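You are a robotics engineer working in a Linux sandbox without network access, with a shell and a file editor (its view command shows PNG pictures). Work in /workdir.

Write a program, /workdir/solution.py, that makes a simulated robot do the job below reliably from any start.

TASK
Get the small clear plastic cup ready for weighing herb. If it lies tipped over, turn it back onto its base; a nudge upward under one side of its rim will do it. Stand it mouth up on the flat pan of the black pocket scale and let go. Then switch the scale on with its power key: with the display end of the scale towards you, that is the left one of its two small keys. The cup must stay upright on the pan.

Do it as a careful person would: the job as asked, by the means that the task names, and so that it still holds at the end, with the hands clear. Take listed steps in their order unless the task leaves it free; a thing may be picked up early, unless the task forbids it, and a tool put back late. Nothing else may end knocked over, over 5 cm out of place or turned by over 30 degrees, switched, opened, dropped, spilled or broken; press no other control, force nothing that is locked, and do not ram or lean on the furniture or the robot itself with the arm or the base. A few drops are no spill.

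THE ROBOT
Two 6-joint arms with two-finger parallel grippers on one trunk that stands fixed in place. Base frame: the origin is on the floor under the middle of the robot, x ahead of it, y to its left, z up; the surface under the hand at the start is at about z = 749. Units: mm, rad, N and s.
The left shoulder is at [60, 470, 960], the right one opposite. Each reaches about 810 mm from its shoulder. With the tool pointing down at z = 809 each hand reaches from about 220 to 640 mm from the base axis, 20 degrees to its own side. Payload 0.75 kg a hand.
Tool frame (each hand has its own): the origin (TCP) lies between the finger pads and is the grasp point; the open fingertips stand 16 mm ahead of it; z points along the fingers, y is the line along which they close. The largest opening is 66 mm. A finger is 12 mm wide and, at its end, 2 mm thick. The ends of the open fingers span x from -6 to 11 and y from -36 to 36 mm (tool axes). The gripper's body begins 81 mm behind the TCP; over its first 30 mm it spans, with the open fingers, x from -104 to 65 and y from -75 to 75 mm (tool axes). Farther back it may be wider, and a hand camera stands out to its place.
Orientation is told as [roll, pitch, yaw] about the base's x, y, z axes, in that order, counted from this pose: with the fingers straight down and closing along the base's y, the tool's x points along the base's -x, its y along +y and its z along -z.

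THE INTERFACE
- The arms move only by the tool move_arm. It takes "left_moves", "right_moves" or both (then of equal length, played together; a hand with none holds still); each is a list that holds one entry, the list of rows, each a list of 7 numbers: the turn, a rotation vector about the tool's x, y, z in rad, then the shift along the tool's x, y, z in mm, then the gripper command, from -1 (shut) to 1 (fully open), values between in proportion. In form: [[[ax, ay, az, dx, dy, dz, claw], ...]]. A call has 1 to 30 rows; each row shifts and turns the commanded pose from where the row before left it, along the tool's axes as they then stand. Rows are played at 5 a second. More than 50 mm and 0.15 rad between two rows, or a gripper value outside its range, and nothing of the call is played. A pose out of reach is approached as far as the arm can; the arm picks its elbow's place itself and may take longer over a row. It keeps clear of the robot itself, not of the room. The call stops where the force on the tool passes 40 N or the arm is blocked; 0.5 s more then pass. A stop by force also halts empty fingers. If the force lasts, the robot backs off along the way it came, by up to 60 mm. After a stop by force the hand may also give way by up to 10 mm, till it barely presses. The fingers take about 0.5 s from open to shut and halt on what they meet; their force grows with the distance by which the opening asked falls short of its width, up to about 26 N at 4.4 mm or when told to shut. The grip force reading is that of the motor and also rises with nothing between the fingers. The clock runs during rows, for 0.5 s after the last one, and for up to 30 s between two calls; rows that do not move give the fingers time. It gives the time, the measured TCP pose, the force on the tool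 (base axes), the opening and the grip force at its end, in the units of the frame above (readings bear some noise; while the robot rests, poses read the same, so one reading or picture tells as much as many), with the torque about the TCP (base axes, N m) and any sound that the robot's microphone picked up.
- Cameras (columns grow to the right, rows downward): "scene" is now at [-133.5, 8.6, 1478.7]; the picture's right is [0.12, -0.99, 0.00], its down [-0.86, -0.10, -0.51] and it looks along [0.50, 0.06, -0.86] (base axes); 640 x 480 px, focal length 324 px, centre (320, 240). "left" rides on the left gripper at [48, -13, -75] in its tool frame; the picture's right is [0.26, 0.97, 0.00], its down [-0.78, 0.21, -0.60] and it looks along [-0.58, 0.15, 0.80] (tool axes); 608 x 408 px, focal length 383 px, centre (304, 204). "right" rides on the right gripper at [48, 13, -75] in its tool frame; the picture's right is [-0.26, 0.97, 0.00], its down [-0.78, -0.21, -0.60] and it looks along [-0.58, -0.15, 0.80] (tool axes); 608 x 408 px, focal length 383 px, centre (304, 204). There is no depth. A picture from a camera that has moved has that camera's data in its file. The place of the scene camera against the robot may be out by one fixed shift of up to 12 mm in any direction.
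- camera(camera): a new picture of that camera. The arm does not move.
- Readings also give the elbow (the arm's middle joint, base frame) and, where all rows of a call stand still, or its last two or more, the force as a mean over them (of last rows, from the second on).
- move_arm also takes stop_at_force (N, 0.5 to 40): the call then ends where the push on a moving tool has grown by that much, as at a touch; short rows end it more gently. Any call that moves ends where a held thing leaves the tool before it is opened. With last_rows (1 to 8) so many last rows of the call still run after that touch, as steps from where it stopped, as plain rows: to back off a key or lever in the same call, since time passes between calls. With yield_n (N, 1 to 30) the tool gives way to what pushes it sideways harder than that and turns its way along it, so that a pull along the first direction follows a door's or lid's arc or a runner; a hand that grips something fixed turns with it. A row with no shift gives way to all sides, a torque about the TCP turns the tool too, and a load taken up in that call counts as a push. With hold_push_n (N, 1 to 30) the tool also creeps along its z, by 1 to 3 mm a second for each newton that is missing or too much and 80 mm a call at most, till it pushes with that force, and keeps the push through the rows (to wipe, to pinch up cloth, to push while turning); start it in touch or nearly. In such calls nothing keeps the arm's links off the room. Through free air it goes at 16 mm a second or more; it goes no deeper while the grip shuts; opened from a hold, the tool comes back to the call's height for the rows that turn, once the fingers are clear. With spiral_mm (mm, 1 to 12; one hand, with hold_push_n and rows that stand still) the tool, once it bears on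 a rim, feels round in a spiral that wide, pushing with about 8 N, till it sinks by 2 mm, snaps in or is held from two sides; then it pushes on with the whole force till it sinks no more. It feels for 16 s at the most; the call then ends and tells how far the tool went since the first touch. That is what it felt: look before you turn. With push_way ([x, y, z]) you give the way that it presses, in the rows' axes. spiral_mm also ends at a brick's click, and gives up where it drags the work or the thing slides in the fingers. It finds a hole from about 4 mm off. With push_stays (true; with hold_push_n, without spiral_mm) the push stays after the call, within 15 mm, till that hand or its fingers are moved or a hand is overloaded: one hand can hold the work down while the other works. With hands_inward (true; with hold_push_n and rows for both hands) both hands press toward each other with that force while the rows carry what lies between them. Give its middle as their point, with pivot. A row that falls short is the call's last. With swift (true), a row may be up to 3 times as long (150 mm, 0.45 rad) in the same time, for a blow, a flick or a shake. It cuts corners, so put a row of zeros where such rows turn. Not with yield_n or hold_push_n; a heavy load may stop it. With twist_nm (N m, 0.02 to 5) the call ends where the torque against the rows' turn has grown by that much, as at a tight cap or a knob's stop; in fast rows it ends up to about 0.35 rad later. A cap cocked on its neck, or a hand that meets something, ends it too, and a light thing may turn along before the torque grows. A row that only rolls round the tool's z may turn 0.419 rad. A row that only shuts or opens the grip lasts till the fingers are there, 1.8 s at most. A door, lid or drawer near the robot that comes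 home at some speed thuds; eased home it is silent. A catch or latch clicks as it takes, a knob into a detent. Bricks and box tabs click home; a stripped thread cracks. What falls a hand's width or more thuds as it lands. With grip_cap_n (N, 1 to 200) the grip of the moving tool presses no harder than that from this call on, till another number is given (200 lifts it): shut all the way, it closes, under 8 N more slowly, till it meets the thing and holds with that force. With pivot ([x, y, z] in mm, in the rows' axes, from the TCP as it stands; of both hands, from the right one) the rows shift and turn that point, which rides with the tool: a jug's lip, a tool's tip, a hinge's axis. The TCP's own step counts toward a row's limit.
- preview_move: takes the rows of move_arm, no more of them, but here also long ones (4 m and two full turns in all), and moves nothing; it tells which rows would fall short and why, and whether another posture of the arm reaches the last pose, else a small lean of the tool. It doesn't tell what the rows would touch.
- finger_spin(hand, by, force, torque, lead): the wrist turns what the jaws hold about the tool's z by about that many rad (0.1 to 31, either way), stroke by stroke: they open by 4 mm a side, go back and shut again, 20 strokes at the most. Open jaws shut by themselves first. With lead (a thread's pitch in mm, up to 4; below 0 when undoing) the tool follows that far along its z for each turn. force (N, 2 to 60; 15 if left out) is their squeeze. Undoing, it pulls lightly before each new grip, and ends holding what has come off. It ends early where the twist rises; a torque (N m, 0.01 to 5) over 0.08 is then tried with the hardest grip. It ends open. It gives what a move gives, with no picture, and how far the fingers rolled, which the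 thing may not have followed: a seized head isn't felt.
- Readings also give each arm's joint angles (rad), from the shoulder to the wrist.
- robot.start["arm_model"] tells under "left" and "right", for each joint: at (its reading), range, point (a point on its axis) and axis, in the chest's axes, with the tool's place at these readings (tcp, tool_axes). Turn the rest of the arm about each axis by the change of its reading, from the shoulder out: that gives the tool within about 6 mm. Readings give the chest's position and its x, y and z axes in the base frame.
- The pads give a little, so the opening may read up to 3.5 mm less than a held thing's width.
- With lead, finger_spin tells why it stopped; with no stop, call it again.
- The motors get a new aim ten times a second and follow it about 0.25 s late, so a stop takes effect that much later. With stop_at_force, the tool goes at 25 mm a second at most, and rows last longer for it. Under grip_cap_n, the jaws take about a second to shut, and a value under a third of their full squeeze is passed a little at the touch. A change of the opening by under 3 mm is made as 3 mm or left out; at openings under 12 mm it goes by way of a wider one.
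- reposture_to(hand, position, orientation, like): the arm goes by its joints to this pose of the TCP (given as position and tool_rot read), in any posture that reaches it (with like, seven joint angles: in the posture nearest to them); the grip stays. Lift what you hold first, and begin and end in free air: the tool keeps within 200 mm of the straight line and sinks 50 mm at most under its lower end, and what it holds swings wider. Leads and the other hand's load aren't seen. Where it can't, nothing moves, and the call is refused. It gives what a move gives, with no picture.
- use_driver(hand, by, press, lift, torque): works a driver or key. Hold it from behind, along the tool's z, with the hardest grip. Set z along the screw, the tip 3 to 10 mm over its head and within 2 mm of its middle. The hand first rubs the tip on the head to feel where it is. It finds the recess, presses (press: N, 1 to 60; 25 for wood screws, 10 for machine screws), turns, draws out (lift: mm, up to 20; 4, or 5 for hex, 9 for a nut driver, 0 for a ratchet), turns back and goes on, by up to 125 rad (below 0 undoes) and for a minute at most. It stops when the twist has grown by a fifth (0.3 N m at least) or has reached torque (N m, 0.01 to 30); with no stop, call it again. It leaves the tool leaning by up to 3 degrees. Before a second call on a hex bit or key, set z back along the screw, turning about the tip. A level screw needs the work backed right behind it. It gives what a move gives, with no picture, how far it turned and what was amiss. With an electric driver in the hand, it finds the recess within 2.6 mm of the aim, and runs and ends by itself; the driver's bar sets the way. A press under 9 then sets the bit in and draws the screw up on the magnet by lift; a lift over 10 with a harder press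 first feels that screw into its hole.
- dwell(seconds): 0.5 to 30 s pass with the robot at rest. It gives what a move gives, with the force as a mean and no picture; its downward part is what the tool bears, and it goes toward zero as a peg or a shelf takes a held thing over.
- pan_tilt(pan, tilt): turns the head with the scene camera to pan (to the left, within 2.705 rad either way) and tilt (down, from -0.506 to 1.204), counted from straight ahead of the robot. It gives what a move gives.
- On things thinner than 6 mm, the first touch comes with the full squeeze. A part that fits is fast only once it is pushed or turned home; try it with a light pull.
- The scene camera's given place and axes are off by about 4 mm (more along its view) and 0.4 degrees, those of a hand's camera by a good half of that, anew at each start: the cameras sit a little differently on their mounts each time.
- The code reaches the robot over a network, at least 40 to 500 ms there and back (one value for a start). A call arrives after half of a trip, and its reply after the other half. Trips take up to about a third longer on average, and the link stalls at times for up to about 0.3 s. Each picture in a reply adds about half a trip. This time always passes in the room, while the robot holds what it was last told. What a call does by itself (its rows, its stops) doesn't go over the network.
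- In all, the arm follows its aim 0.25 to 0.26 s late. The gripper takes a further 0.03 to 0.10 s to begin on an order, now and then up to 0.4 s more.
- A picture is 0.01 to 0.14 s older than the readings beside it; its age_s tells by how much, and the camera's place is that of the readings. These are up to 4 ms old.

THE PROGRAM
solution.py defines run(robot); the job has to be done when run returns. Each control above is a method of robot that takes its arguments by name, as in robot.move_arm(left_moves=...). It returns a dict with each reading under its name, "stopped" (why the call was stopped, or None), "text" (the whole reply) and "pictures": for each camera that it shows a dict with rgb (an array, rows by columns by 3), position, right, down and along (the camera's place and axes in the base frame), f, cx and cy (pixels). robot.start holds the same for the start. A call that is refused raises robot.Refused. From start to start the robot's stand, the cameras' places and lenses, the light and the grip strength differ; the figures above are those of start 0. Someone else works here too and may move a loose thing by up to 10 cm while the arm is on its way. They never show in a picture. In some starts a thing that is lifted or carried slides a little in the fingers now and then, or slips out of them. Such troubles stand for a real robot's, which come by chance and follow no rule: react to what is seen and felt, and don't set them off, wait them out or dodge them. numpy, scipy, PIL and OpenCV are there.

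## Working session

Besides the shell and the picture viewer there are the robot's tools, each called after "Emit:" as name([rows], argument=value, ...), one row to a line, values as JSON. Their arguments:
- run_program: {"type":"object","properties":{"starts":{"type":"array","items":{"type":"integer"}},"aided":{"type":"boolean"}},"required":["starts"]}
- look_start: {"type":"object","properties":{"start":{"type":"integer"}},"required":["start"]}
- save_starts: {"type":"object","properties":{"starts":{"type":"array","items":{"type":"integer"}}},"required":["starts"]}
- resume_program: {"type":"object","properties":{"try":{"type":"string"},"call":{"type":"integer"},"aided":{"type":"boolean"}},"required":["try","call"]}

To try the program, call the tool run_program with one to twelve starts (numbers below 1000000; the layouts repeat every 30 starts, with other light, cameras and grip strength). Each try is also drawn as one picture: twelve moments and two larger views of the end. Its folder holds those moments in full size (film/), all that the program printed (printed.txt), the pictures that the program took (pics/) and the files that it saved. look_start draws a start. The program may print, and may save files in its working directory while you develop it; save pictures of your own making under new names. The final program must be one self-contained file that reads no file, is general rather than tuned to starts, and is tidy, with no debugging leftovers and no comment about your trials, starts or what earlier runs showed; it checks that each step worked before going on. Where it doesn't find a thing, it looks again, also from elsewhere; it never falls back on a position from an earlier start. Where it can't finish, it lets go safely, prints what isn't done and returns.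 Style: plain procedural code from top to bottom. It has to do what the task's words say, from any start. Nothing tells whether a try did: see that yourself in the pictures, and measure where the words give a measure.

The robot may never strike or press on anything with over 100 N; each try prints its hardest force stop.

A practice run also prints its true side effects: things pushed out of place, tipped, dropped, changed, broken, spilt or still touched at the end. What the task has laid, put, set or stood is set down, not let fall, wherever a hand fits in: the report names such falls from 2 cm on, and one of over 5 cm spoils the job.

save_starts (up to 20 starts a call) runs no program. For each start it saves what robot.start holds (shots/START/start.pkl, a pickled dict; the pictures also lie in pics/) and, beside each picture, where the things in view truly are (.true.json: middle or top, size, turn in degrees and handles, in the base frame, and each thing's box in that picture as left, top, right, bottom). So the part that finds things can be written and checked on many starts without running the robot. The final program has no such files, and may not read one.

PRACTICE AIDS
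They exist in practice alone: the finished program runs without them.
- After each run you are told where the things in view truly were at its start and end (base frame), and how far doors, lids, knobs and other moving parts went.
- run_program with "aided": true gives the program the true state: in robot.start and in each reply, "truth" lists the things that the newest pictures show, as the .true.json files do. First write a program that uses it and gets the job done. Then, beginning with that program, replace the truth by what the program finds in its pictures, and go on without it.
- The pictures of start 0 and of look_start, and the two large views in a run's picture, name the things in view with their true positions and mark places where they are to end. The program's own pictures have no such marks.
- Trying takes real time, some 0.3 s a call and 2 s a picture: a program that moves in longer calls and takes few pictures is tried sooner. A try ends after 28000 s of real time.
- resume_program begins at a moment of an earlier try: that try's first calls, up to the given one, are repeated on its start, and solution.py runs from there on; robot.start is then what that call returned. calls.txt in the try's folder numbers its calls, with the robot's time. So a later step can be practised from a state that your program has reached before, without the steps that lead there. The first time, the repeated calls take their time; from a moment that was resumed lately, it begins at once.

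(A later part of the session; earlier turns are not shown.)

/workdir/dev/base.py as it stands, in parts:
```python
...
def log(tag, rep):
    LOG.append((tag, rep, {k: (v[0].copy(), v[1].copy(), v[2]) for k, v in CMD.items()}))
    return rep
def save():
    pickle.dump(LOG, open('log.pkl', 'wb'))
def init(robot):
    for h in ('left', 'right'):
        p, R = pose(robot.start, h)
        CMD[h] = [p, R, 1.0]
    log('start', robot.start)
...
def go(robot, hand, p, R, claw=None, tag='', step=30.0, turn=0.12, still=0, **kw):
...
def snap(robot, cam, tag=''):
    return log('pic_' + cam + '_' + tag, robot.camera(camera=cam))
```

Emit:
run_program(starts=[0], aided=true)

```text
start 0: the program ran to its end; ended at 36 s after 35 calls; force stops 0; side effects: none; picture: runs/003_start0/film.png
truly, at the start (base frame, mm): weighing cup middle [363.0, 65.0, 767.0], turned -158.0 degrees; scale pan top [393.0, -50.0, 763.0], turned -90.0 degrees; scale power key middle [356.0, -32.0, 761.0], slid to -0.0 (shut 0.0, open 1.0); dial middle [350.0, 160.0, 797.0], turned to -0.0 degrees (shut 0.0, open 355.0); scale tare key middle [356.0, -68.0, 761.0], slid to -0.0 (shut 0.0, open 1.0); pocket scale middle [380.0, -50.0, 756.0], turned -90.0 degrees; kitchen timer middle [350.0, 160.0, 766.0], turned -90.0 degrees; spare plastic liner sheet middle [565.0, 121.0, 749.0], its own corners [[455.0, 206.0, 749.0], [455.0, 36.0, 749.0], [675.0, 37.0, 750.0], [675.0, 206.0, 749.0]], 100% lying open; tea bag middle [510.0, 295.0, 753.0]; wooden pestle middle [613.0, -273.0, 766.0], turned 16.0 degrees; tea bag middle [600.0, 285.0, 753.0]
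truly, at the end (base frame, mm): weighing cup middle [363.0, 65.0, 767.0], turned -158.0 degrees; pocket scale middle [380.0, -50.0, 756.0], turned -90.0 degrees; dial middle [350.0, 160.0, 797.0], turned to -0.0 degrees (shut 0.0, open 355.0); kitchen timer middle [350.0, 160.0, 766.0], turned -90.0 degrees; spare plastic liner sheet middle [565.0, 121.0, 749.0], its own corners [[455.0, 206.0, 749.0], [455.0, 36.0, 749.0], [675.0, 37.0, 750.0], [675.0, 206.0, 749.0]], 100% lying open; tea bag middle [510.0, 295.0, 753.0]; sealed sachet middle [717.0, -50.0, 797.0], turned -94.0 degrees; sealed sachet middle [718.0, -36.0, 796.0], turned -94.0 degrees; sealed sachet middle [719.0, -28.0, 797.0], turned -94.0 degrees; sealed sachet middle [718.0, -40.0, 797.0], turned -94.0 degrees; sealed sachet middle [719.0, -24.0, 795.0], turned -94.0 degrees; sealed sachet middle [720.0, -11.0, 797.0], turned -94.0 degrees; sealed sachet middle [718.0, -45.0, 795.0], turned -94.0 degrees; sealed sachet middle [720.0, -32.0, 796.0], turned -94.0 degrees; sealed sachet middle [720.0, -7.0, 797.0], turned -94.0 degrees; sealed sachet middle [721.0, -15.0, 796.0], turned -94.0 degrees
truly, parts that move: scale power key slides from 0 (shut) to 1 (open) mm: -0 at the start, -0 to -0 on the way, -0 at the end; dial turns from 0 (shut) to 355 (open) degrees: -0 at the start, -0 to -0 on the way, -0 at the end; scale tare key slides from 0 (shut) to 1 (open) mm: -0 at the start, -0 to -0 on the way, -0 at the end
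ts allow a turn about the tool's z of", 'chest position', 'chest axes', 'head pan, tilt', 'truth', 'pictures'])
taken
b t 3.7 cmd [380. -50. 830.] err [3.8 0.4 9.4] rot err [ 0.5 -0.4  0.1] F [3.3, 4.0, 5.0] w 65.9 stopped None []
b2 t 5.6 cmd [380. -50. 830.] err [3.  0.4 7.6] rot err [ 0.4 -0.4  0.1] F [2.1, 2.7, 5.2] w 65.9 stopped None []
b3 t 6.6 cmd [382. -50. 830.] err [0.8 0.3 4.8] rot err [ 0.2 -0.2  0.1] F [-9.4, -12.8, 1.7] w 65.9 stopped None []
b4 t 7.6 cmd [384. -50. 830.] err [-0.3  0.   3.8] rot err [ 0.1 -0.1  0. ] F [-15.8, -18.7, 1.1] w 65.9 stopped None []
b5 t 8.6 cmd [386. -50. 830.] err [-0.6  0.7  3.7] rot err [ 0.1 -0.1  0. ] F [-16.1, -19.3, 0.5] w 65.9 stopped None []
b6 t 9.6 cmd [388. -50. 830.] err [-0.9  0.7  3.8] rot err [ 0.1 -0.1  0. ] F [-16.3, -19.5, 0.9] w 65.9 stopped None []
b7 t 10.5 cmd [386. -50. 830.] err [1.2 0.8 3.8] rot err [ 0.1 -0.1  0. ] F [-7.2, -9.4, 1.0] w 65.9 stopped None []
b8 t 11.4 cmd [384. -50. 830.] err [2.8 1.2 3.8] rot err [ 0.1 -0.1  0.1] F [4.9, 5.6, 3.3] w 65.9 stopped None []
b9 t 12.4 cmd [382. -50. 830.] err [2.8 1.2 2.2] rot err [0.  0.  0.1] F [7.3, 9.6, 4.2] w 65.9 stopped None []
b10 t 13.3 cmd [380. -50. 830.] err [ 2.8  0.7 -0.5] rot err [-0.2  0.1  0.1] F [9.2, 9.5, 2.6] w 65.9 stopped None []
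c t 14.3 cmd [370. -50. 805.] err [4.  2.4 8.7] rot err [ 0.5 -0.4  0. ] F [3.5, 4.6, 4.9] w 65.9 stopped None []
d t 16.2 cmd [356. -32. 805.] err [1.8 0.2 2.2] rot err [ 0.2 -0.2 -0.1] F [-13.2, -20.1, 0.4] w 0.0 stopped None []
e t 18.4 cmd [356. -32. 880.] err [ -0.7  -2.8 -19.8] rot err [-1.8  1.2 -0.1] F [-2.2, -2.1, -8.3] w 65.9 stopped None []
f t 20.4 cmd [ 330.  300. 1000.] err [ 1.1 -0.6 -4.8] rot err [ 0.3  1.1 -0. ] F [12.7, -9.3, 3.7] w 65.9 stopped None []
g t 22.1 cmd [363.  64. 880.] err [ -0.4 -24.2   0.5] rot err [-0.2  0.   0. ] F [-0.9, -3.5, 1.4] w 65.9 stopped None []
h t 23.6 cmd [363.  55. 830.] err [ -4.1 -24.  -12.5] rot err [-1.   0.4 -0.1] F [14.2, 24.0, -2.3] w 65.9 stopped None []
i t 25.6 cmd [363.   0. 850.] err [ -3.8 -25.1 -16.7] rot err [-1.5  0.8 -0.2] F [15.4, 23.3, -3.0] w 65.9 stopped None []
j t 29.1 cmd [363.  20. 850.] err [ -0.5 -24.8   3.6] rot err [ 0.1 -0.4 -0.5] F [-14.4, -23.2, -1.4] w 65.9 stopped None []
k t 31.9 cmd [363.  20. 820.] err [ -5.2 -25.3 -14.9] rot err [-1.3  0.8  0.4] F [13.1, 15.0, -8.5] w 65.9 stopped None []
l t 34.7 cmd [363.  20. 820.] err [ -4.1 -26.7 -14.8] rot err [-1.4  0.7  0.2] F [2.4, 4.9, -7.6] w 0.0 stopped None []
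```

```bash
cd /workdir/runs/003_start0; ls . pics film; cut -c1-700 printed.txt | head -60; cat calls.txt | cut -c1-200
```

```text
.:
calls.txt
film
film.png
log.pkl
pics
printed.txt
solution.py

film:
00_0s.png
01_6s.png
02_11s.png
03_16s.png
04_17s.png
05_22s.png
06_24s.png
07_29s.png
08_30s.png
09_32s.png
10_35s.png
11_36s.png

pics:
000_left.json
000_left.png
000_right.json
000_right.png
000_scene.json
000_scene.png
002_right.json
002_right.png
004_right.json
004_right.png
017_right.json
017_right.png
019_right.json
019_right.png
021_scene.json
021_scene.png
026_right.json
026_right.png
028_right.json
028_right.png
029_scene.json
029_scene.png
032_right.json
032_right.png
034_scene.json
034_scene.png
036_right.json
036_right.png
037_scene.json
037_scene.png
039_right.json
039_right.png
040_scene.json
040_scene.png
['Refused', 'start']
a t 1.9 cmd [400. -50. 900.] err [-2.3 -2.6  4.5] rot err [-0.3  0.2  0. ] F [-16.6, -19.2, -2.3] w 65.9 stopped None []
time_s: 1.9
left_position: [327.4, 137.2, 1063.0]
left_tool_rot: [0.01, 0.007, 0.0]
left_ft_force: [-4.6, 2.9, -3.1]
left_ft_torque: [-0.05, -0.13, -0.02]
left_gripper_width: 65.9
left_grip_force: 0.1
left_joint angles: [0.895, 0.244, 0.0, 1.241, 0.0, 1.669, 0.894]
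left_elbow: [142.0, 367.9, 1237.1]
right_position: [397.7, -52.6, 904.5]
right_tool_rot: [-0.005, 0.004, 0.0]
right_ft_force: [-16.6, -19.2, -2.3]
right_ft_torque: [-0.16, 0.09, 0.0]
right_gripper_width: 65.9
right_grip_force: 0.0
right_joint angles: [0.89, 0.714, 0.0, 1.002, 0.0, 1.433, 0.89]
right_elbow: [212.0, -282.0, 1147.9]
right joints allow a turn about the tool's z of: [2.094, -3.84]
chest position: [0.1, 0.2, 960.1]
chest axes: [[1.0, 0.0, 0.0], [0.0, 1.0, 0.0], [0.0, 0.0, 1.0]]
head pan, tilt: [0.117, 1.038]
dict_keys(['stopped', 'text', 'time_s', 'left_position', 'left_tool_rot', 'left_ft_force', 'left_ft_torque', 'left_gripper_width', 'left_grip_force', 'left_joint angles', 'left_elbow', 'right_position', 'right_tool_rot', 'right_ft_force', 'right_ft_torque', 'right_gripper_width', 'right_grip_force', 'right_joint angles', 'right_elbow', "right joints allow a turn about the tool's z of", 'chest position', 'chest axes', 'head pan, tilt', 'truth', 'pictures'])
taken
b t 3.7 cmd [380. -50. 830.] err [3.8 0.4 9.4] rot err [ 0.5 -0.4  0.1] F [3.3, 4.0, 5.0] w 65.9 stopped None []
b2 t 5.6 cmd [380. -50. 830.] err [3.  0.4 7.6] rot err [ 0.4 -0.4  0.1] F [2.1, 2.7, 5.2] w 65.9 stopped None []
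b3 t 6.6 cmd [382. -50. 830.] err [0.8 0.3 4.8] rot err [ 0.2 -0.2  0.1] F [-9.4, -12.8, 1.7] w 65.9 stopped None []
b4 t 7.6 cmd [384. -50. 830.] err [-0.3  0.   3.8] rot err [ 0.1 -0.1  0. ] F [-15.8, -18.7, 1.1] w 65.9 stopped None []
b5 t 8.6 cmd [386. -50. 830.] err [-0.6  0.7  3.7] rot err [ 0.1 -0.1  0. ] F [-16.1, -19.3, 0.5] w 65.9 stopped None []
b6 t 9.6 cmd [388. -50. 830.] err [-0.9  0.7  3.8] rot err [ 0.1 -0.1  0. ] F [-16.3, -19.5, 0.9] w 65.9 stopped None []
b7 t 10.5 cmd [386. -50. 830.] err [1.2 0.8 3.8] rot err [ 0.1 -0.1  0. ] F [-7.2, -9.4, 1.0] w 65.9 stopped None []
b8 t 11.4 cmd [384. -50. 830.] err [2.8 1.2 3.8] rot err [ 0.1 -0.1  0.1] F [4.9, 5.6, 3.3] w 65.9 stopped None []
b9 t 12.4 cmd [382. -50. 830.] err [2.8 1.2 2.2] rot err [0.  0.  0.1] F [7.3, 9.6, 4.2] w 65.9 stopped None []
b10 t 13.3 cmd [380. -50. 830.] err [ 2.8  0.7 -0.5] rot err [-0.2  0.1  0.1] F [9.2, 9.5, 2.6] w 65.9 stopped None []
c t 14.3 cmd [370. -50. 805.] err [4.  2.4 8.7] rot err [ 0.5 -0.4  0. ] F [3.5, 4.6, 4.9] w 65.9 stopped None []
d t 16.2 cmd [356. -32. 805.] err [1.8 0.2 2.2] rot err [ 0.2 -0.2 -0.1] F [-13.2, -20.1, 0.4] w 0.0 stopped None []
e t 18.4 cmd [356. -32. 880.] err [ -0.7  -2.8 -19.8] rot err [-1.8  1.2 -0.1] F [-2.2, -2.1, -8.3] w 65.9 stopped None []
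f t 20.4 cmd [ 330.  300. 1000.] err [ 1.1 -0.6 -4.8] rot err [ 0.3  1.1 -0. ] F [12.7, -9.3, 3.7] w 65.9 stopped None []
g t 22.1 cmd [363.  64. 880.] err [ -0.4 -24.2   0.5] rot err [-0.2  0.   0. ] F [-0.9, -3.5, 1.4] w 65.9 stopped None []
h t 23.6 cmd [363.  55. 830.] err [ -4.1 -24.  -12.5] rot err [-1.   0.4 -0.1] F [14.2, 24.0, -2.3] w 65.9 stopped None []
i t 25.6 cmd [363.   0. 850.] err [ -3.8 -25.1 -16.7] rot err [-1.5  0.8 -0.2] F [15.4, 23.3, -3.0] w 65.9 stopped None []
j t 29.1 cmd [363.  20. 850.] err [ -0.5 -24.8   3.6] rot err [ 0.1 -0.4 -0.5] F [-14.4, -23.2, -1.4] w 65.9 stopped None []
k t 31.9 cmd [363.  20. 820.] err [ -5.2 -25.3 -14.9] rot err [-1.3  0.8  0.4] F [13.1, 15.0, -8.5] w 65.9 stopped None []
l t 34.7 cmd [363.  20. 820.] err [ -4.1 -26.7 -14.8] rot err [-1.4  0.7  0.2] F [2.4, 4.9, -7.6] w 0.0 stopped None []
1 1.9 s move_arm
2 2.1 s camera
3 3.7 s move_arm
4 3.9 s camera
5 5.6 s move_arm
6 6.6 s move_arm
7 7.6 s move_arm
8 8.6 s move_arm
9 9.6 s move_arm
10 10.5 s move_arm
11 11.4 s move_arm
12 12.4 s move_arm
13 13.3 s move_arm
14 14.3 s move_arm
15 14.6 s camera
16 16.2 s move_arm
17 16.5 s camera
18 16.9 s camera
19 18.4 s move_arm
20 20.4 s move_arm
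21 22.1 s move_arm
22 22.3 s camera
23 23.6 s move_arm
24 23.9 s camera
25 24.3 s camera
26 25.6 s move_arm
27 29.1 s move_arm
28 29.4 s camera
29 29.8 s camera
30 31.9 s move_arm
31 32.1 s camera
32 32.5 s camera
33 34.7 s move_arm
34 35.0 s camera
35 35.4 s camera
```

View /workdir/runs/003_start0/film.png

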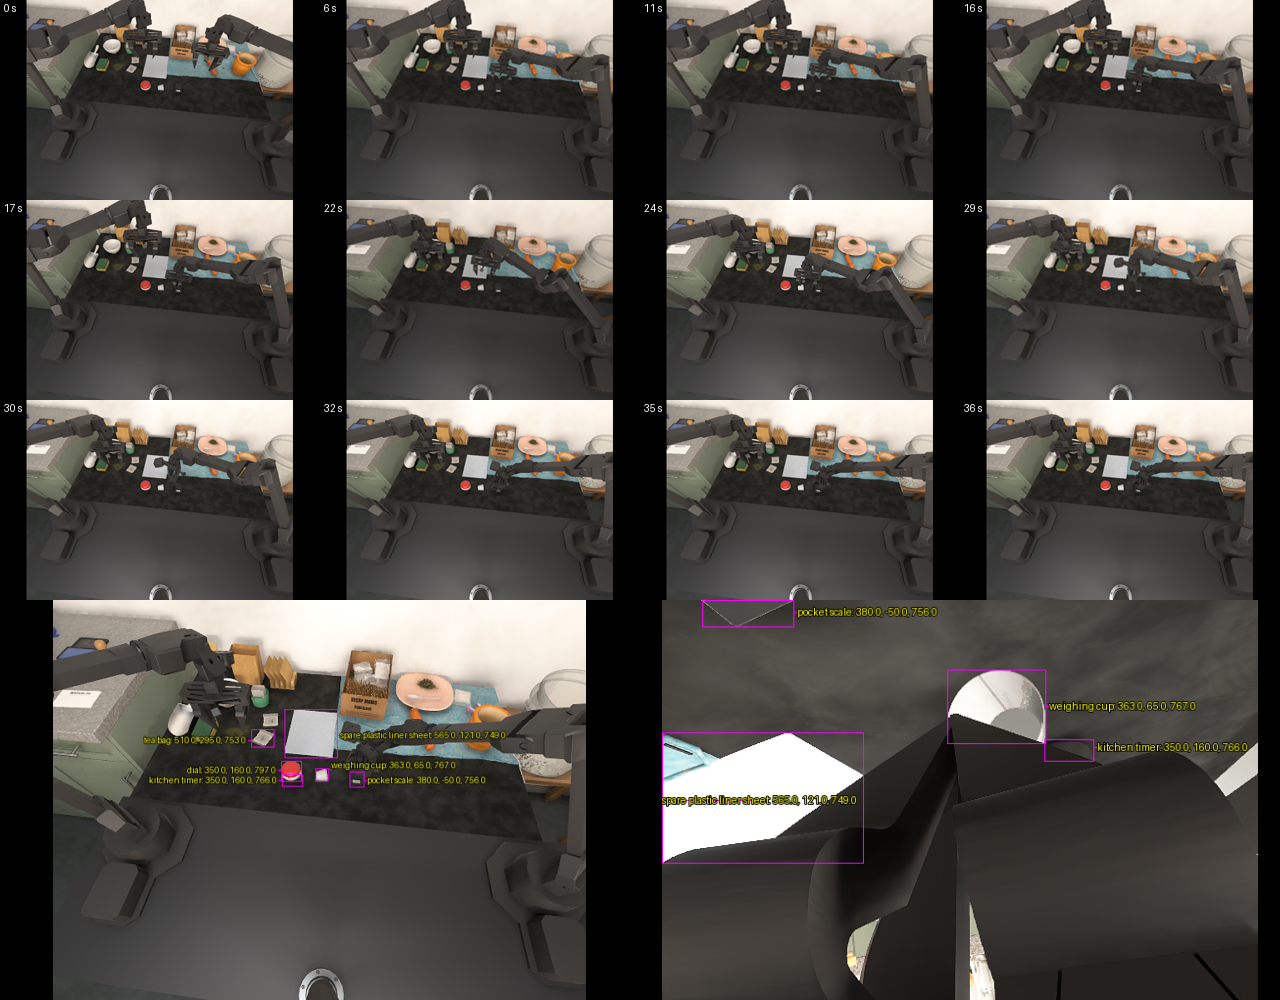

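```bash
cd /workdir; cat > dev/mont.py <<'E'
import sys,glob
from PIL import Image, ImageDraw
out=sys.argv[1]; cols=int(sys.argv[2]); fs=sys.argv[3:]
w,h=608,408
im=Image.new('RGB',(w*cols,h*((len(fs)+cols-1)//cols)))
for j,f in enumerate(fs):
    a=Image.open(f).convert('RGB').resize((w,h)); ImageDraw.Draw(a).text((3,3),f[-40:],fill=(255,255,0))
    im.paste(a,((j%cols)*w,(j//cols)*h))
im.save(out)
E
python3 dev/mont.py /tmp/a.png 3 $(ls runs/003_start0/pics/*right.png | tail -9)
```

```text
(no output)
```

View /tmp/a.png

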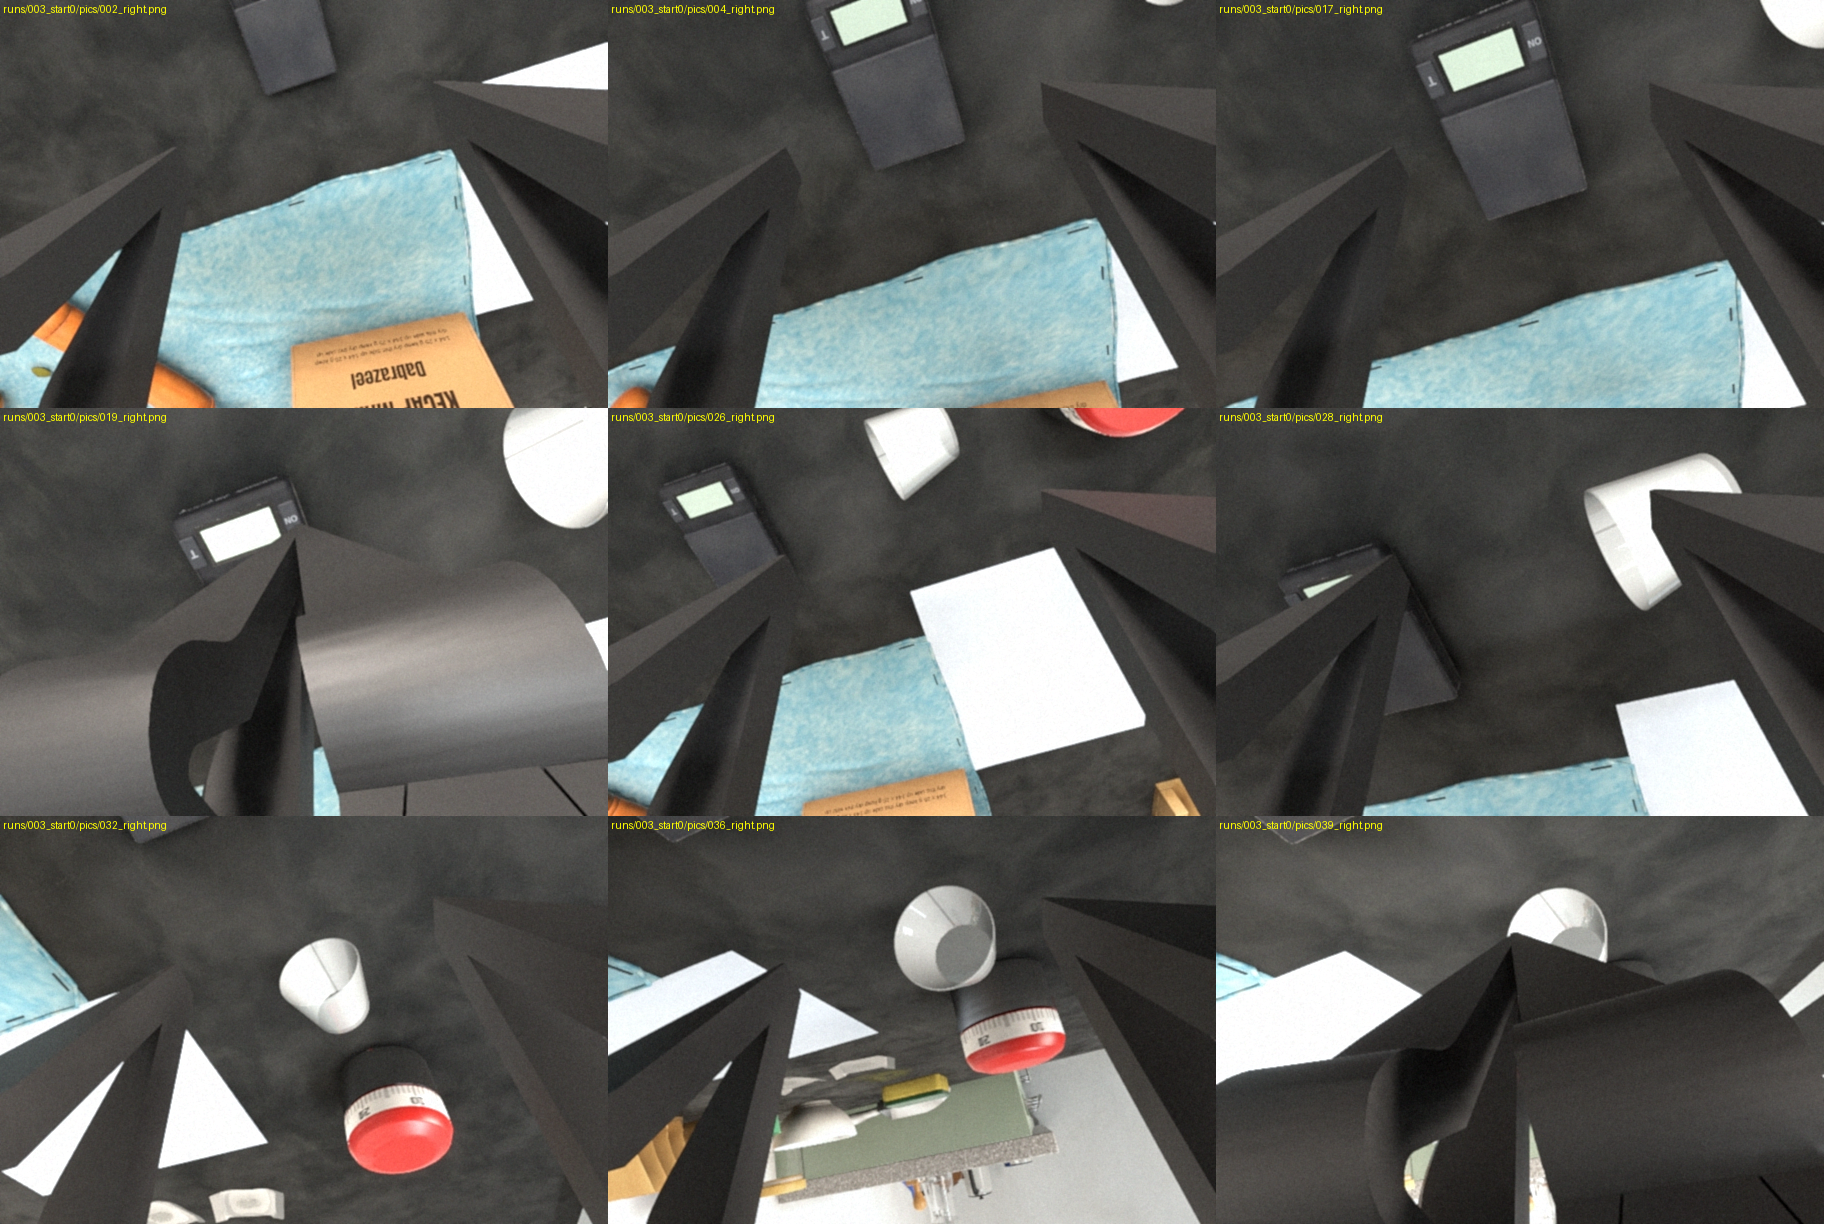

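```bash
cd /workdir; python3 -c "
from PIL import Image
import numpy as np
a=np.array(Image.open('runs/003_start0/pics/017_right.png').convert('RGB')).astype(float)
a=(255*np.clip(a/170,0,1)**0.8).astype('uint8')
Image.fromarray(a).crop((170,0,410,240)).resize((1200,1200),Image.BICUBIC).save('/tmp/z.png')
import pickle
L=pickle.load(open('runs/003_start0/log.pkl','rb'))
for tag,rep,c in L:
    if tag.startswith('pic_right'):
        print(tag, rep.keys()) if 0 else None
        print([(t['name'],t.get('box')) for t in rep['truth'] if t['name'].startswith(('scale','pock','weigh'))] if isinstance(rep['truth'],list) else rep['truth'])
print(L[2][1].keys(), L[2][1]['pictures']['right'].keys())
"; cat runs/003_start0/pics/017_right.json
```

```text
[('weighing cup', None), ('scale pan', None), ('pocket scale', None)]
[('weighing cup', None), ('scale pan', None), ('scale power key', None), ('pocket scale', None), ('scale tare key', None)]
[('weighing cup', None), ('scale pan', None), ('scale power key', None), ('pocket scale', None), ('scale tare key', None)]
[('weighing cup', None), ('scale pan', None), ('scale power key', None), ('scale tare key', None), ('pocket scale', None)]
[('weighing cup', None), ('scale pan', None), ('scale power key', None), ('pocket scale', None), ('scale tare key', None)]
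[('weighing cup', None), ('pocket scale', None), ('scale tare key', None)]
[('weighing cup', None), ('scale pan', None), ('pocket scale', None)]
[('weighing cup', None), ('scale pan', None), ('pocket scale', None)]
[('weighing cup', None), ('pocket scale', None)]
dict_keys(['stopped', 'text', 'taken', 'truth', 'pictures']) dict_keys(['position', 'right', 'down', 'along', 'f', 'cx', 'cy', 'age_s', 'rgb'])
{"position": [325.3, -35.7, 889.5], "right": [0.2557, 0.9667, 0.01], "down": [0.7704, -0.2101, 0.6019], "along": [0.5839, -0.1463, -0.7985], "f": 383.3, "cx": 304.0, "cy": 204.0, "age_s": 0.123}
```

View /tmp/z.png

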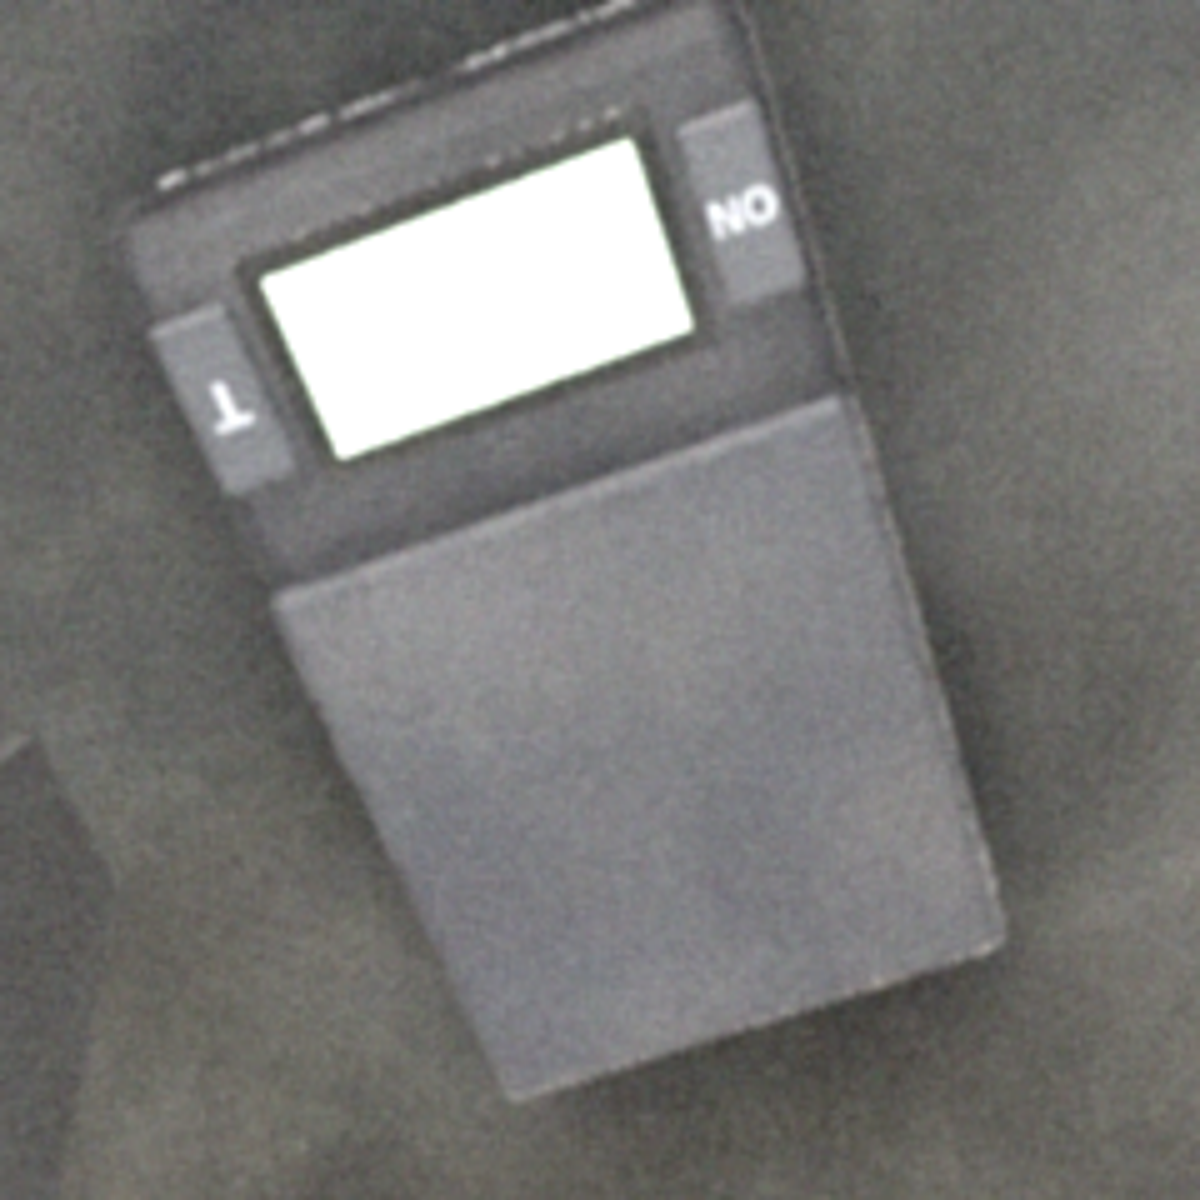

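```bash
cd /workdir; cat > /tmp/p.py <<'E'
import numpy as np, cv2, json
from scipy.spatial.transform import Rotation as Rot
z=lambda a:(np.array(a,float))/5+[170,0]
img=z([(272,598),(843,397),(1003,945),(513,1102),(222,398),(742,203)])
obj=np.array([(369,-71.5,763),(369,-28.5,763),(416,-28.5,763),(416,-71.5,763),(356,-68,762),(356,-32,762)],float)
j=json.load(open('runs/003_start0/pics/017_right.json'))
K=np.array([[j['f'],0,304],[0,j['f'],204],[0,0,1]])
R0=np.array([j['right'],j['down'],j['along']]);c0=np.array(j['position'])
ok,rv,tv=cv2.solvePnP(obj,img,K,None,cv2.Rodrigues(R0)[0],(-R0@c0).reshape(3,1),True)
R=cv2.Rodrigues(rv)[0];c=(-R.T@tv).ravel()
print(c,c0,np.degrees(Rot.from_matrix(R.T@R0).as_rotvec()))
print(cv2.projectPoints(obj,rv,tv,K,None)[0].reshape(-1,2)-img)
def bp(p,h):
    d=R.T@np.array([(p[0]-304)/j['f'],(p[1]-204)/j['f'],1]);return c+d*(h-c[2])/d[2]
for p in z([(259,281),(632,135),(696,327),(338,463)]): print(bp(p,761.5).round(2))
print('keys')
for p in z([(150,328),(220,302),(297,470),(228,497),(678,128),(752,98),(805,283),(733,308)]): print(bp(p,762).round(2))
print('body')
for p in z([(120,215),(735,-10)]): print(bp(p,761).round(2))
E
python3 /tmp/p.py; python3 dev/mont.py /tmp/a.png 2 runs/003_start0/pics/0{21,29,34,37}_scene.png
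```

```text
[328.60318494 -34.83232952 893.42380697] [325.3 -35.7 889.5] [ 3.38473975  2.48603622 -3.92625829]
[[-1.62288639 -0.16018295]
 [ 0.92579147 -1.69424531]
 [ 0.70142307  0.03642803]
 [-0.78922198 -0.28760807]
 [ 1.36529814  0.5461115 ]
 [-0.66697452  1.43325504]]
[349.79 -62.88 761.5 ]
[349.6  -37.02 761.5 ]
[362.12 -36.91 761.5 ]
[362.43 -63.01 761.5 ]
keys
[350.01 -70.73 762.  ]
[350.05 -65.72 762.  ]
[361.8  -65.72 762.  ]
[361.91 -70.95 762.  ]
[350.1  -34.14 762.  ]
[350.   -29.21 762.  ]
[361.75 -29.23 762.  ]
[361.67 -34.21 762.  ]
body
[343.26 -69.55 761.  ]
[344.07 -28.34 761.  ]
```

```bash
cd /workdir; cat > dev/kin.py <<'E'
import numpy as np
from scipy.spatial.transform import Rotation as Rot
DOWN = np.diag([-1.0, 1.0, -1.0])
J=[0,1,3,4,5,6]
def rpy(r): return Rot.from_euler('xyz', r).as_matrix() @ DOWN
def turn(v): return Rot.from_rotvec(v).as_matrix()
def rotvec(R): return Rot.from_matrix(R).as_rotvec()
class Arm:
    def __init__(s,start,hand):
        m=start['arm_model'][hand]; C=np.array(start['chest axes']).T; c=np.array(start['chest position'])
        s.at=np.array(m['at'])[J]; s.range=np.array(m['range'])[J]
        s.pt=np.array(m['point'])[J]@C.T+c; s.ax=np.array(m['axis'])[J]@C.T; s.ax/=np.linalg.norm(s.ax,axis=1)[:,None]
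        s.tcp=C@np.array(m['tcp'])+c; s.R=Rot.from_matrix(C@np.array(m['tool_axes']).T).as_matrix()
    def fk(s,q,jac=False):
        R=np.eye(3);t=np.zeros(3);A=[];P=[]
        for i in range(6):
            A.append(R@s.ax[i]);P.append(R@s.pt[i]+t)
            T=turn(s.ax[i]*(q[i]-s.at[i]))
            t=t+R@(s.pt[i]-T@s.pt[i]);R=R@T
        p=R@s.tcp+t
        if jac:
            A=np.array(A);P=np.array(P)
            return p,R@s.R,np.vstack([np.cross(A,p-P).T,A.T])
        return p,R@s.R
    def ik(s,p,R,q):
        q=np.array(q,float)
        for _ in range(50):
            a,B,Jm=s.fk(q,True)
            e=np.r_[p-a,200*rotvec(R@B.T)];Jm[3:]*=200
            if np.linalg.norm(e)<0.005:break
            d=np.linalg.solve(Jm.T@Jm+4*np.eye(6),Jm.T@e)
            q+=d*min(1,0.3/np.abs(d).max())
        return q,np.linalg.norm(e)
E
cat > /tmp/j.py <<'E'
import sys;sys.path.insert(0,'dev')
from kin import *
import pickle
np.set_printoptions(suppress=True,precision=1,linewidth=200)
L=pickle.load(open('runs/003_start0/log.pkl','rb'))
A=Arm(L[0][1],'right');qp=A.at
for tag,rep,c in L:
    if 'right_position' not in rep: continue
    q=np.array(rep['right_joint angles'])[J]
    p,R=A.fk(q)
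    qc,e=A.ik(c['right'][0],c['right'][1],q)
    print(tag.ljust(5),'fk err',p-rep['right_position'],'q',np.degrees(q),'cmd-q mrad',(qc-q)*1000,'moved',(q-qp)*1000,round(e,2));qp=q
E
python3 /tmp/j.py
```

```text
start fk err [0.  0.4 0.2] q [51.4 14.  78.8  0.  88.  51.2] cmd-q mrad [-0.4 -1.5  2.9 -0.2 -2.  -0.2] moved [ 0.6  0.2 -0.7  0.   0.6 -0.3] 0.0
a     fk err [ 0.3 -0.   0.3] q [51.  40.9 57.4  0.  82.1 51. ] cmd-q mrad [ -0.   11.8  -5.4   0.6 -13.1  -0.9] moved [  -7.  470. -373.    0. -103.   -4.] 0.0
b     fk err [ 0.1  0.6 -0.2] q [52.4 42.5 67.4  0.  69.5 52.3] cmd-q mrad [  4.4   9.6  14.9   0.7 -13.2   5.4] moved [  25.   28.  174.    0. -220.   23.] 0.0
b2    fk err [0.1 0.4 0.5] q [52.5 42.5 67.6  0.  69.3 52.3] cmd-q mrad [  3.4   9.6  10.9   0.7 -10.2   5.4] moved [ 1.  0.  4.  0. -3.  0.] 0.0
b3    fk err [-0.1  0.   0.7] q [52.5 42.8 67.6  0.  69.3 52.4] cmd-q mrad [ 0.4  9.   2.5  0.7 -6.3  0.4] moved [0. 5. 0. 0. 0. 2.] 0.0
b4    fk err [-0.4  0.2  0.4] q [52.4 43.1 67.3  0.  69.5 52.3] cmd-q mrad [-1.6  8.5 -0.9  0.7 -5.3 -0.5] moved [-1.  5. -5.  0.  3. -2.] 0.0
b5    fk err [-0.   0.5  0.5] q [52.3 43.5 66.6  0.  69.8 52.3] cmd-q mrad [-2.5  6.   3.5  0.7 -6.3 -3.5] moved [ -2.   7. -13.   0.   5.   0.] 0.0
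b6    fk err [0.7 0.1 0.5] q [52.1 43.7 66.1  0.  70.  52.1] cmd-q mrad [-1.5  6.6  2.8  0.7 -6.2 -2.5] moved [-4.  4. -8.  0.  4. -4.] 0.0
b7    fk err [ 0.5 -0.1 -0. ] q [52.1 43.8 66.1  0.  70.  52.1] cmd-q mrad [  1.5   1.   11.5   0.7 -10.3   0.5] moved [0. 1. 0. 0. 0. 0.] 0.0
b8    fk err [ 0.   0.1 -0. ] q [52.2 43.8 66.1  0.  70.  52.1] cmd-q mrad [  2.4  -3.5  20.1   0.7 -14.3   3.5] moved [2. 0. 0. 0. 0. 0.] 0.0
b9    fk err [-0.3  0.6  0.2] q [52.4 43.8 66.4  0.  69.9 52.3] cmd-q mrad [  1.4  -8.   23.5   0.7 -16.3   2.4] moved [ 4.  0.  5.  0. -2.  4.] 0.0
b10   fk err [0.3 0.2 0.6] q [52.5 43.7 67.   0.  69.5 52.4] cmd-q mrad [  3.4 -11.4  21.9   0.7 -13.2   3.4] moved [ 1. -1. 10.  0. -7.  2.] 0.0
c     fk err [-0.3  0.  -0.3] q [53.4 43.7 70.4  0.  65.4 53.3] cmd-q mrad [  2.7   5.6  20.3   0.7 -16.6   3.6] moved [ 16.   0.  60.   0. -72.  15.] 0.0
d     fk err [-0.   0.1  0.2] q [55.8 45.2 68.8  0.  65.8 55.9] cmd-q mrad [ 2.2  2.4  4.1  0.7 -2.4 -0.8] moved [ 42.  26. -28.   0.   7.  46.] 0.0
e     fk err [0.5 0.2 0.3] q [55.8 42.1 63.9  0.  76.2 55.9] cmd-q mrad [  2.2 -41.7   8.7   0.7  -4.8  -0.7] moved [  0. -54. -86.   0. 182.   0.] 0.0
f     fk err [-0.3  0.4  0.4] q [55.9 42.  63.7  0.  76.3 55.9] cmd-q mrad [  0.2 -39.7  11.7   0.7  -6.8  -0.7] moved [ 2. -2. -3.  0.  2.  0.] 0.0
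g     fk err [0.7 0.3 0.9] q [ 59.3  65.8  14.2  -0.1 100.1  59.3] cmd-q mrad [ 19.5   8.6   0.    2.7 -11.   18.8] moved [  59.  415. -864.   -2.  415.   59.] 23.65
h     fk err [ 0.4  0.  -0.4] q [59.2 60.2 37.6 -0.1 83.3 59.3] cmd-q mrad [  14.1   77.2 -192.9    2.7   95.    11.4] moved [  -2.  -97.  408.    0. -293.    0.] 4.16
i     fk err [0.4 0.2 0.5] q [56.1 45.9 62.1 -0.1 73.7 56.3] cmd-q mrad [  18.9   54.7 -160.1    2.7   76.6   14. ] moved [ -54. -250.  428.    0. -168.  -52.] 0.0
j     fk err [-0.4  0.6 -0.2] q [ 57.1  47.5  55.2  -0.3  77.1 -32.4] cmd-q mrad [  19.9  117.8 -214.1    4.7  100.6   10.4] moved [   18.    28.  -121.    -3.    60. -1548.] 0.0
k     fk err [ 0.2  0.4 -0. ] q [ 49.6  38.   91.   43.7  32.5 -74.4] cmd-q mrad [ 25.6  21.8 -94.7 -52.8  17.9  91.7] moved [-131. -166.  625.  768. -779. -734.] 0.0
l     fk err [-0.2  0.3  0. ] q [ 49.5  37.8  91.3  43.7  32.3 -74.4] cmd-q mrad [ 27.6  24.8 -99.7 -52.8  20.9  91.7] moved [-2. -3.  5.  0. -3.  0.] 0.0
```

```bash
cd /workdir; cat >> dev/base.py <<'E'
def attitude(psi, th):
    psi, th = np.radians([psi, th])
    z = np.array([np.sin(th) * np.cos(psi), np.sin(th) * np.sin(psi), -np.cos(th)])
    x = np.array([np.cos(th) * np.cos(psi), np.cos(th) * np.sin(psi), np.sin(th)])
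    return np.column_stack([x, np.cross(z, x), z])
def truth(rep, name):
    for t in rep['truth']:
        if t['name'] == name:
            return t
E
cat dev/base.py > solution.py; cat >> solution.py <<'E'
def run(robot):
    init(robot)
    cup = np.array(truth(robot.start, 'weighing cup')['centre']); sc = np.array(truth(robot.start, 'pocket scale')['centre'])
    key = sc + [-24, 18, 6]
    go(robot, 'left', [330, 300, 1000], DOWN, tag='f')
    R = attitude(75, 35)
    for k, d in enumerate([(0, 0, 160), (0, 50, 160), (-40, 0, 110), (10, 20, 110), (20, -10, 70), (-10, 10, 70), (0, 0, 50)]):
        go(robot, 'right', sc + d, R, tag='v%d' % k, still=2); snap(robot, 'right')
    snap(robot, 'scene')
    p = sc + [0, 0, 50]
    for ax, n, s in [(2, 12, 4), (2, 12, -4), (1, 5, 4), (1, 5, -4), (0, 5, 4), (0, 5, -4)]:
        for i in range(n):
            p = p + np.eye(3)[ax] * s
            go(robot, 'right', p, R, tag='s%d' % ax, still=1)
    for k, (d, a) in enumerate([((0, 0, 70), (90, 35)), ((0, 0, 70), (65, 25)), ((0, 0, 70), (100, 20)), ((0, 55, 120), (80, 35)), ((-17, 105, 80), (80, 35))]):
        go(robot, 'right', sc + d, attitude(*a), tag='w%d' % k, still=2); snap(robot, 'right')
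    save()
E
```

```text
(no output)
```

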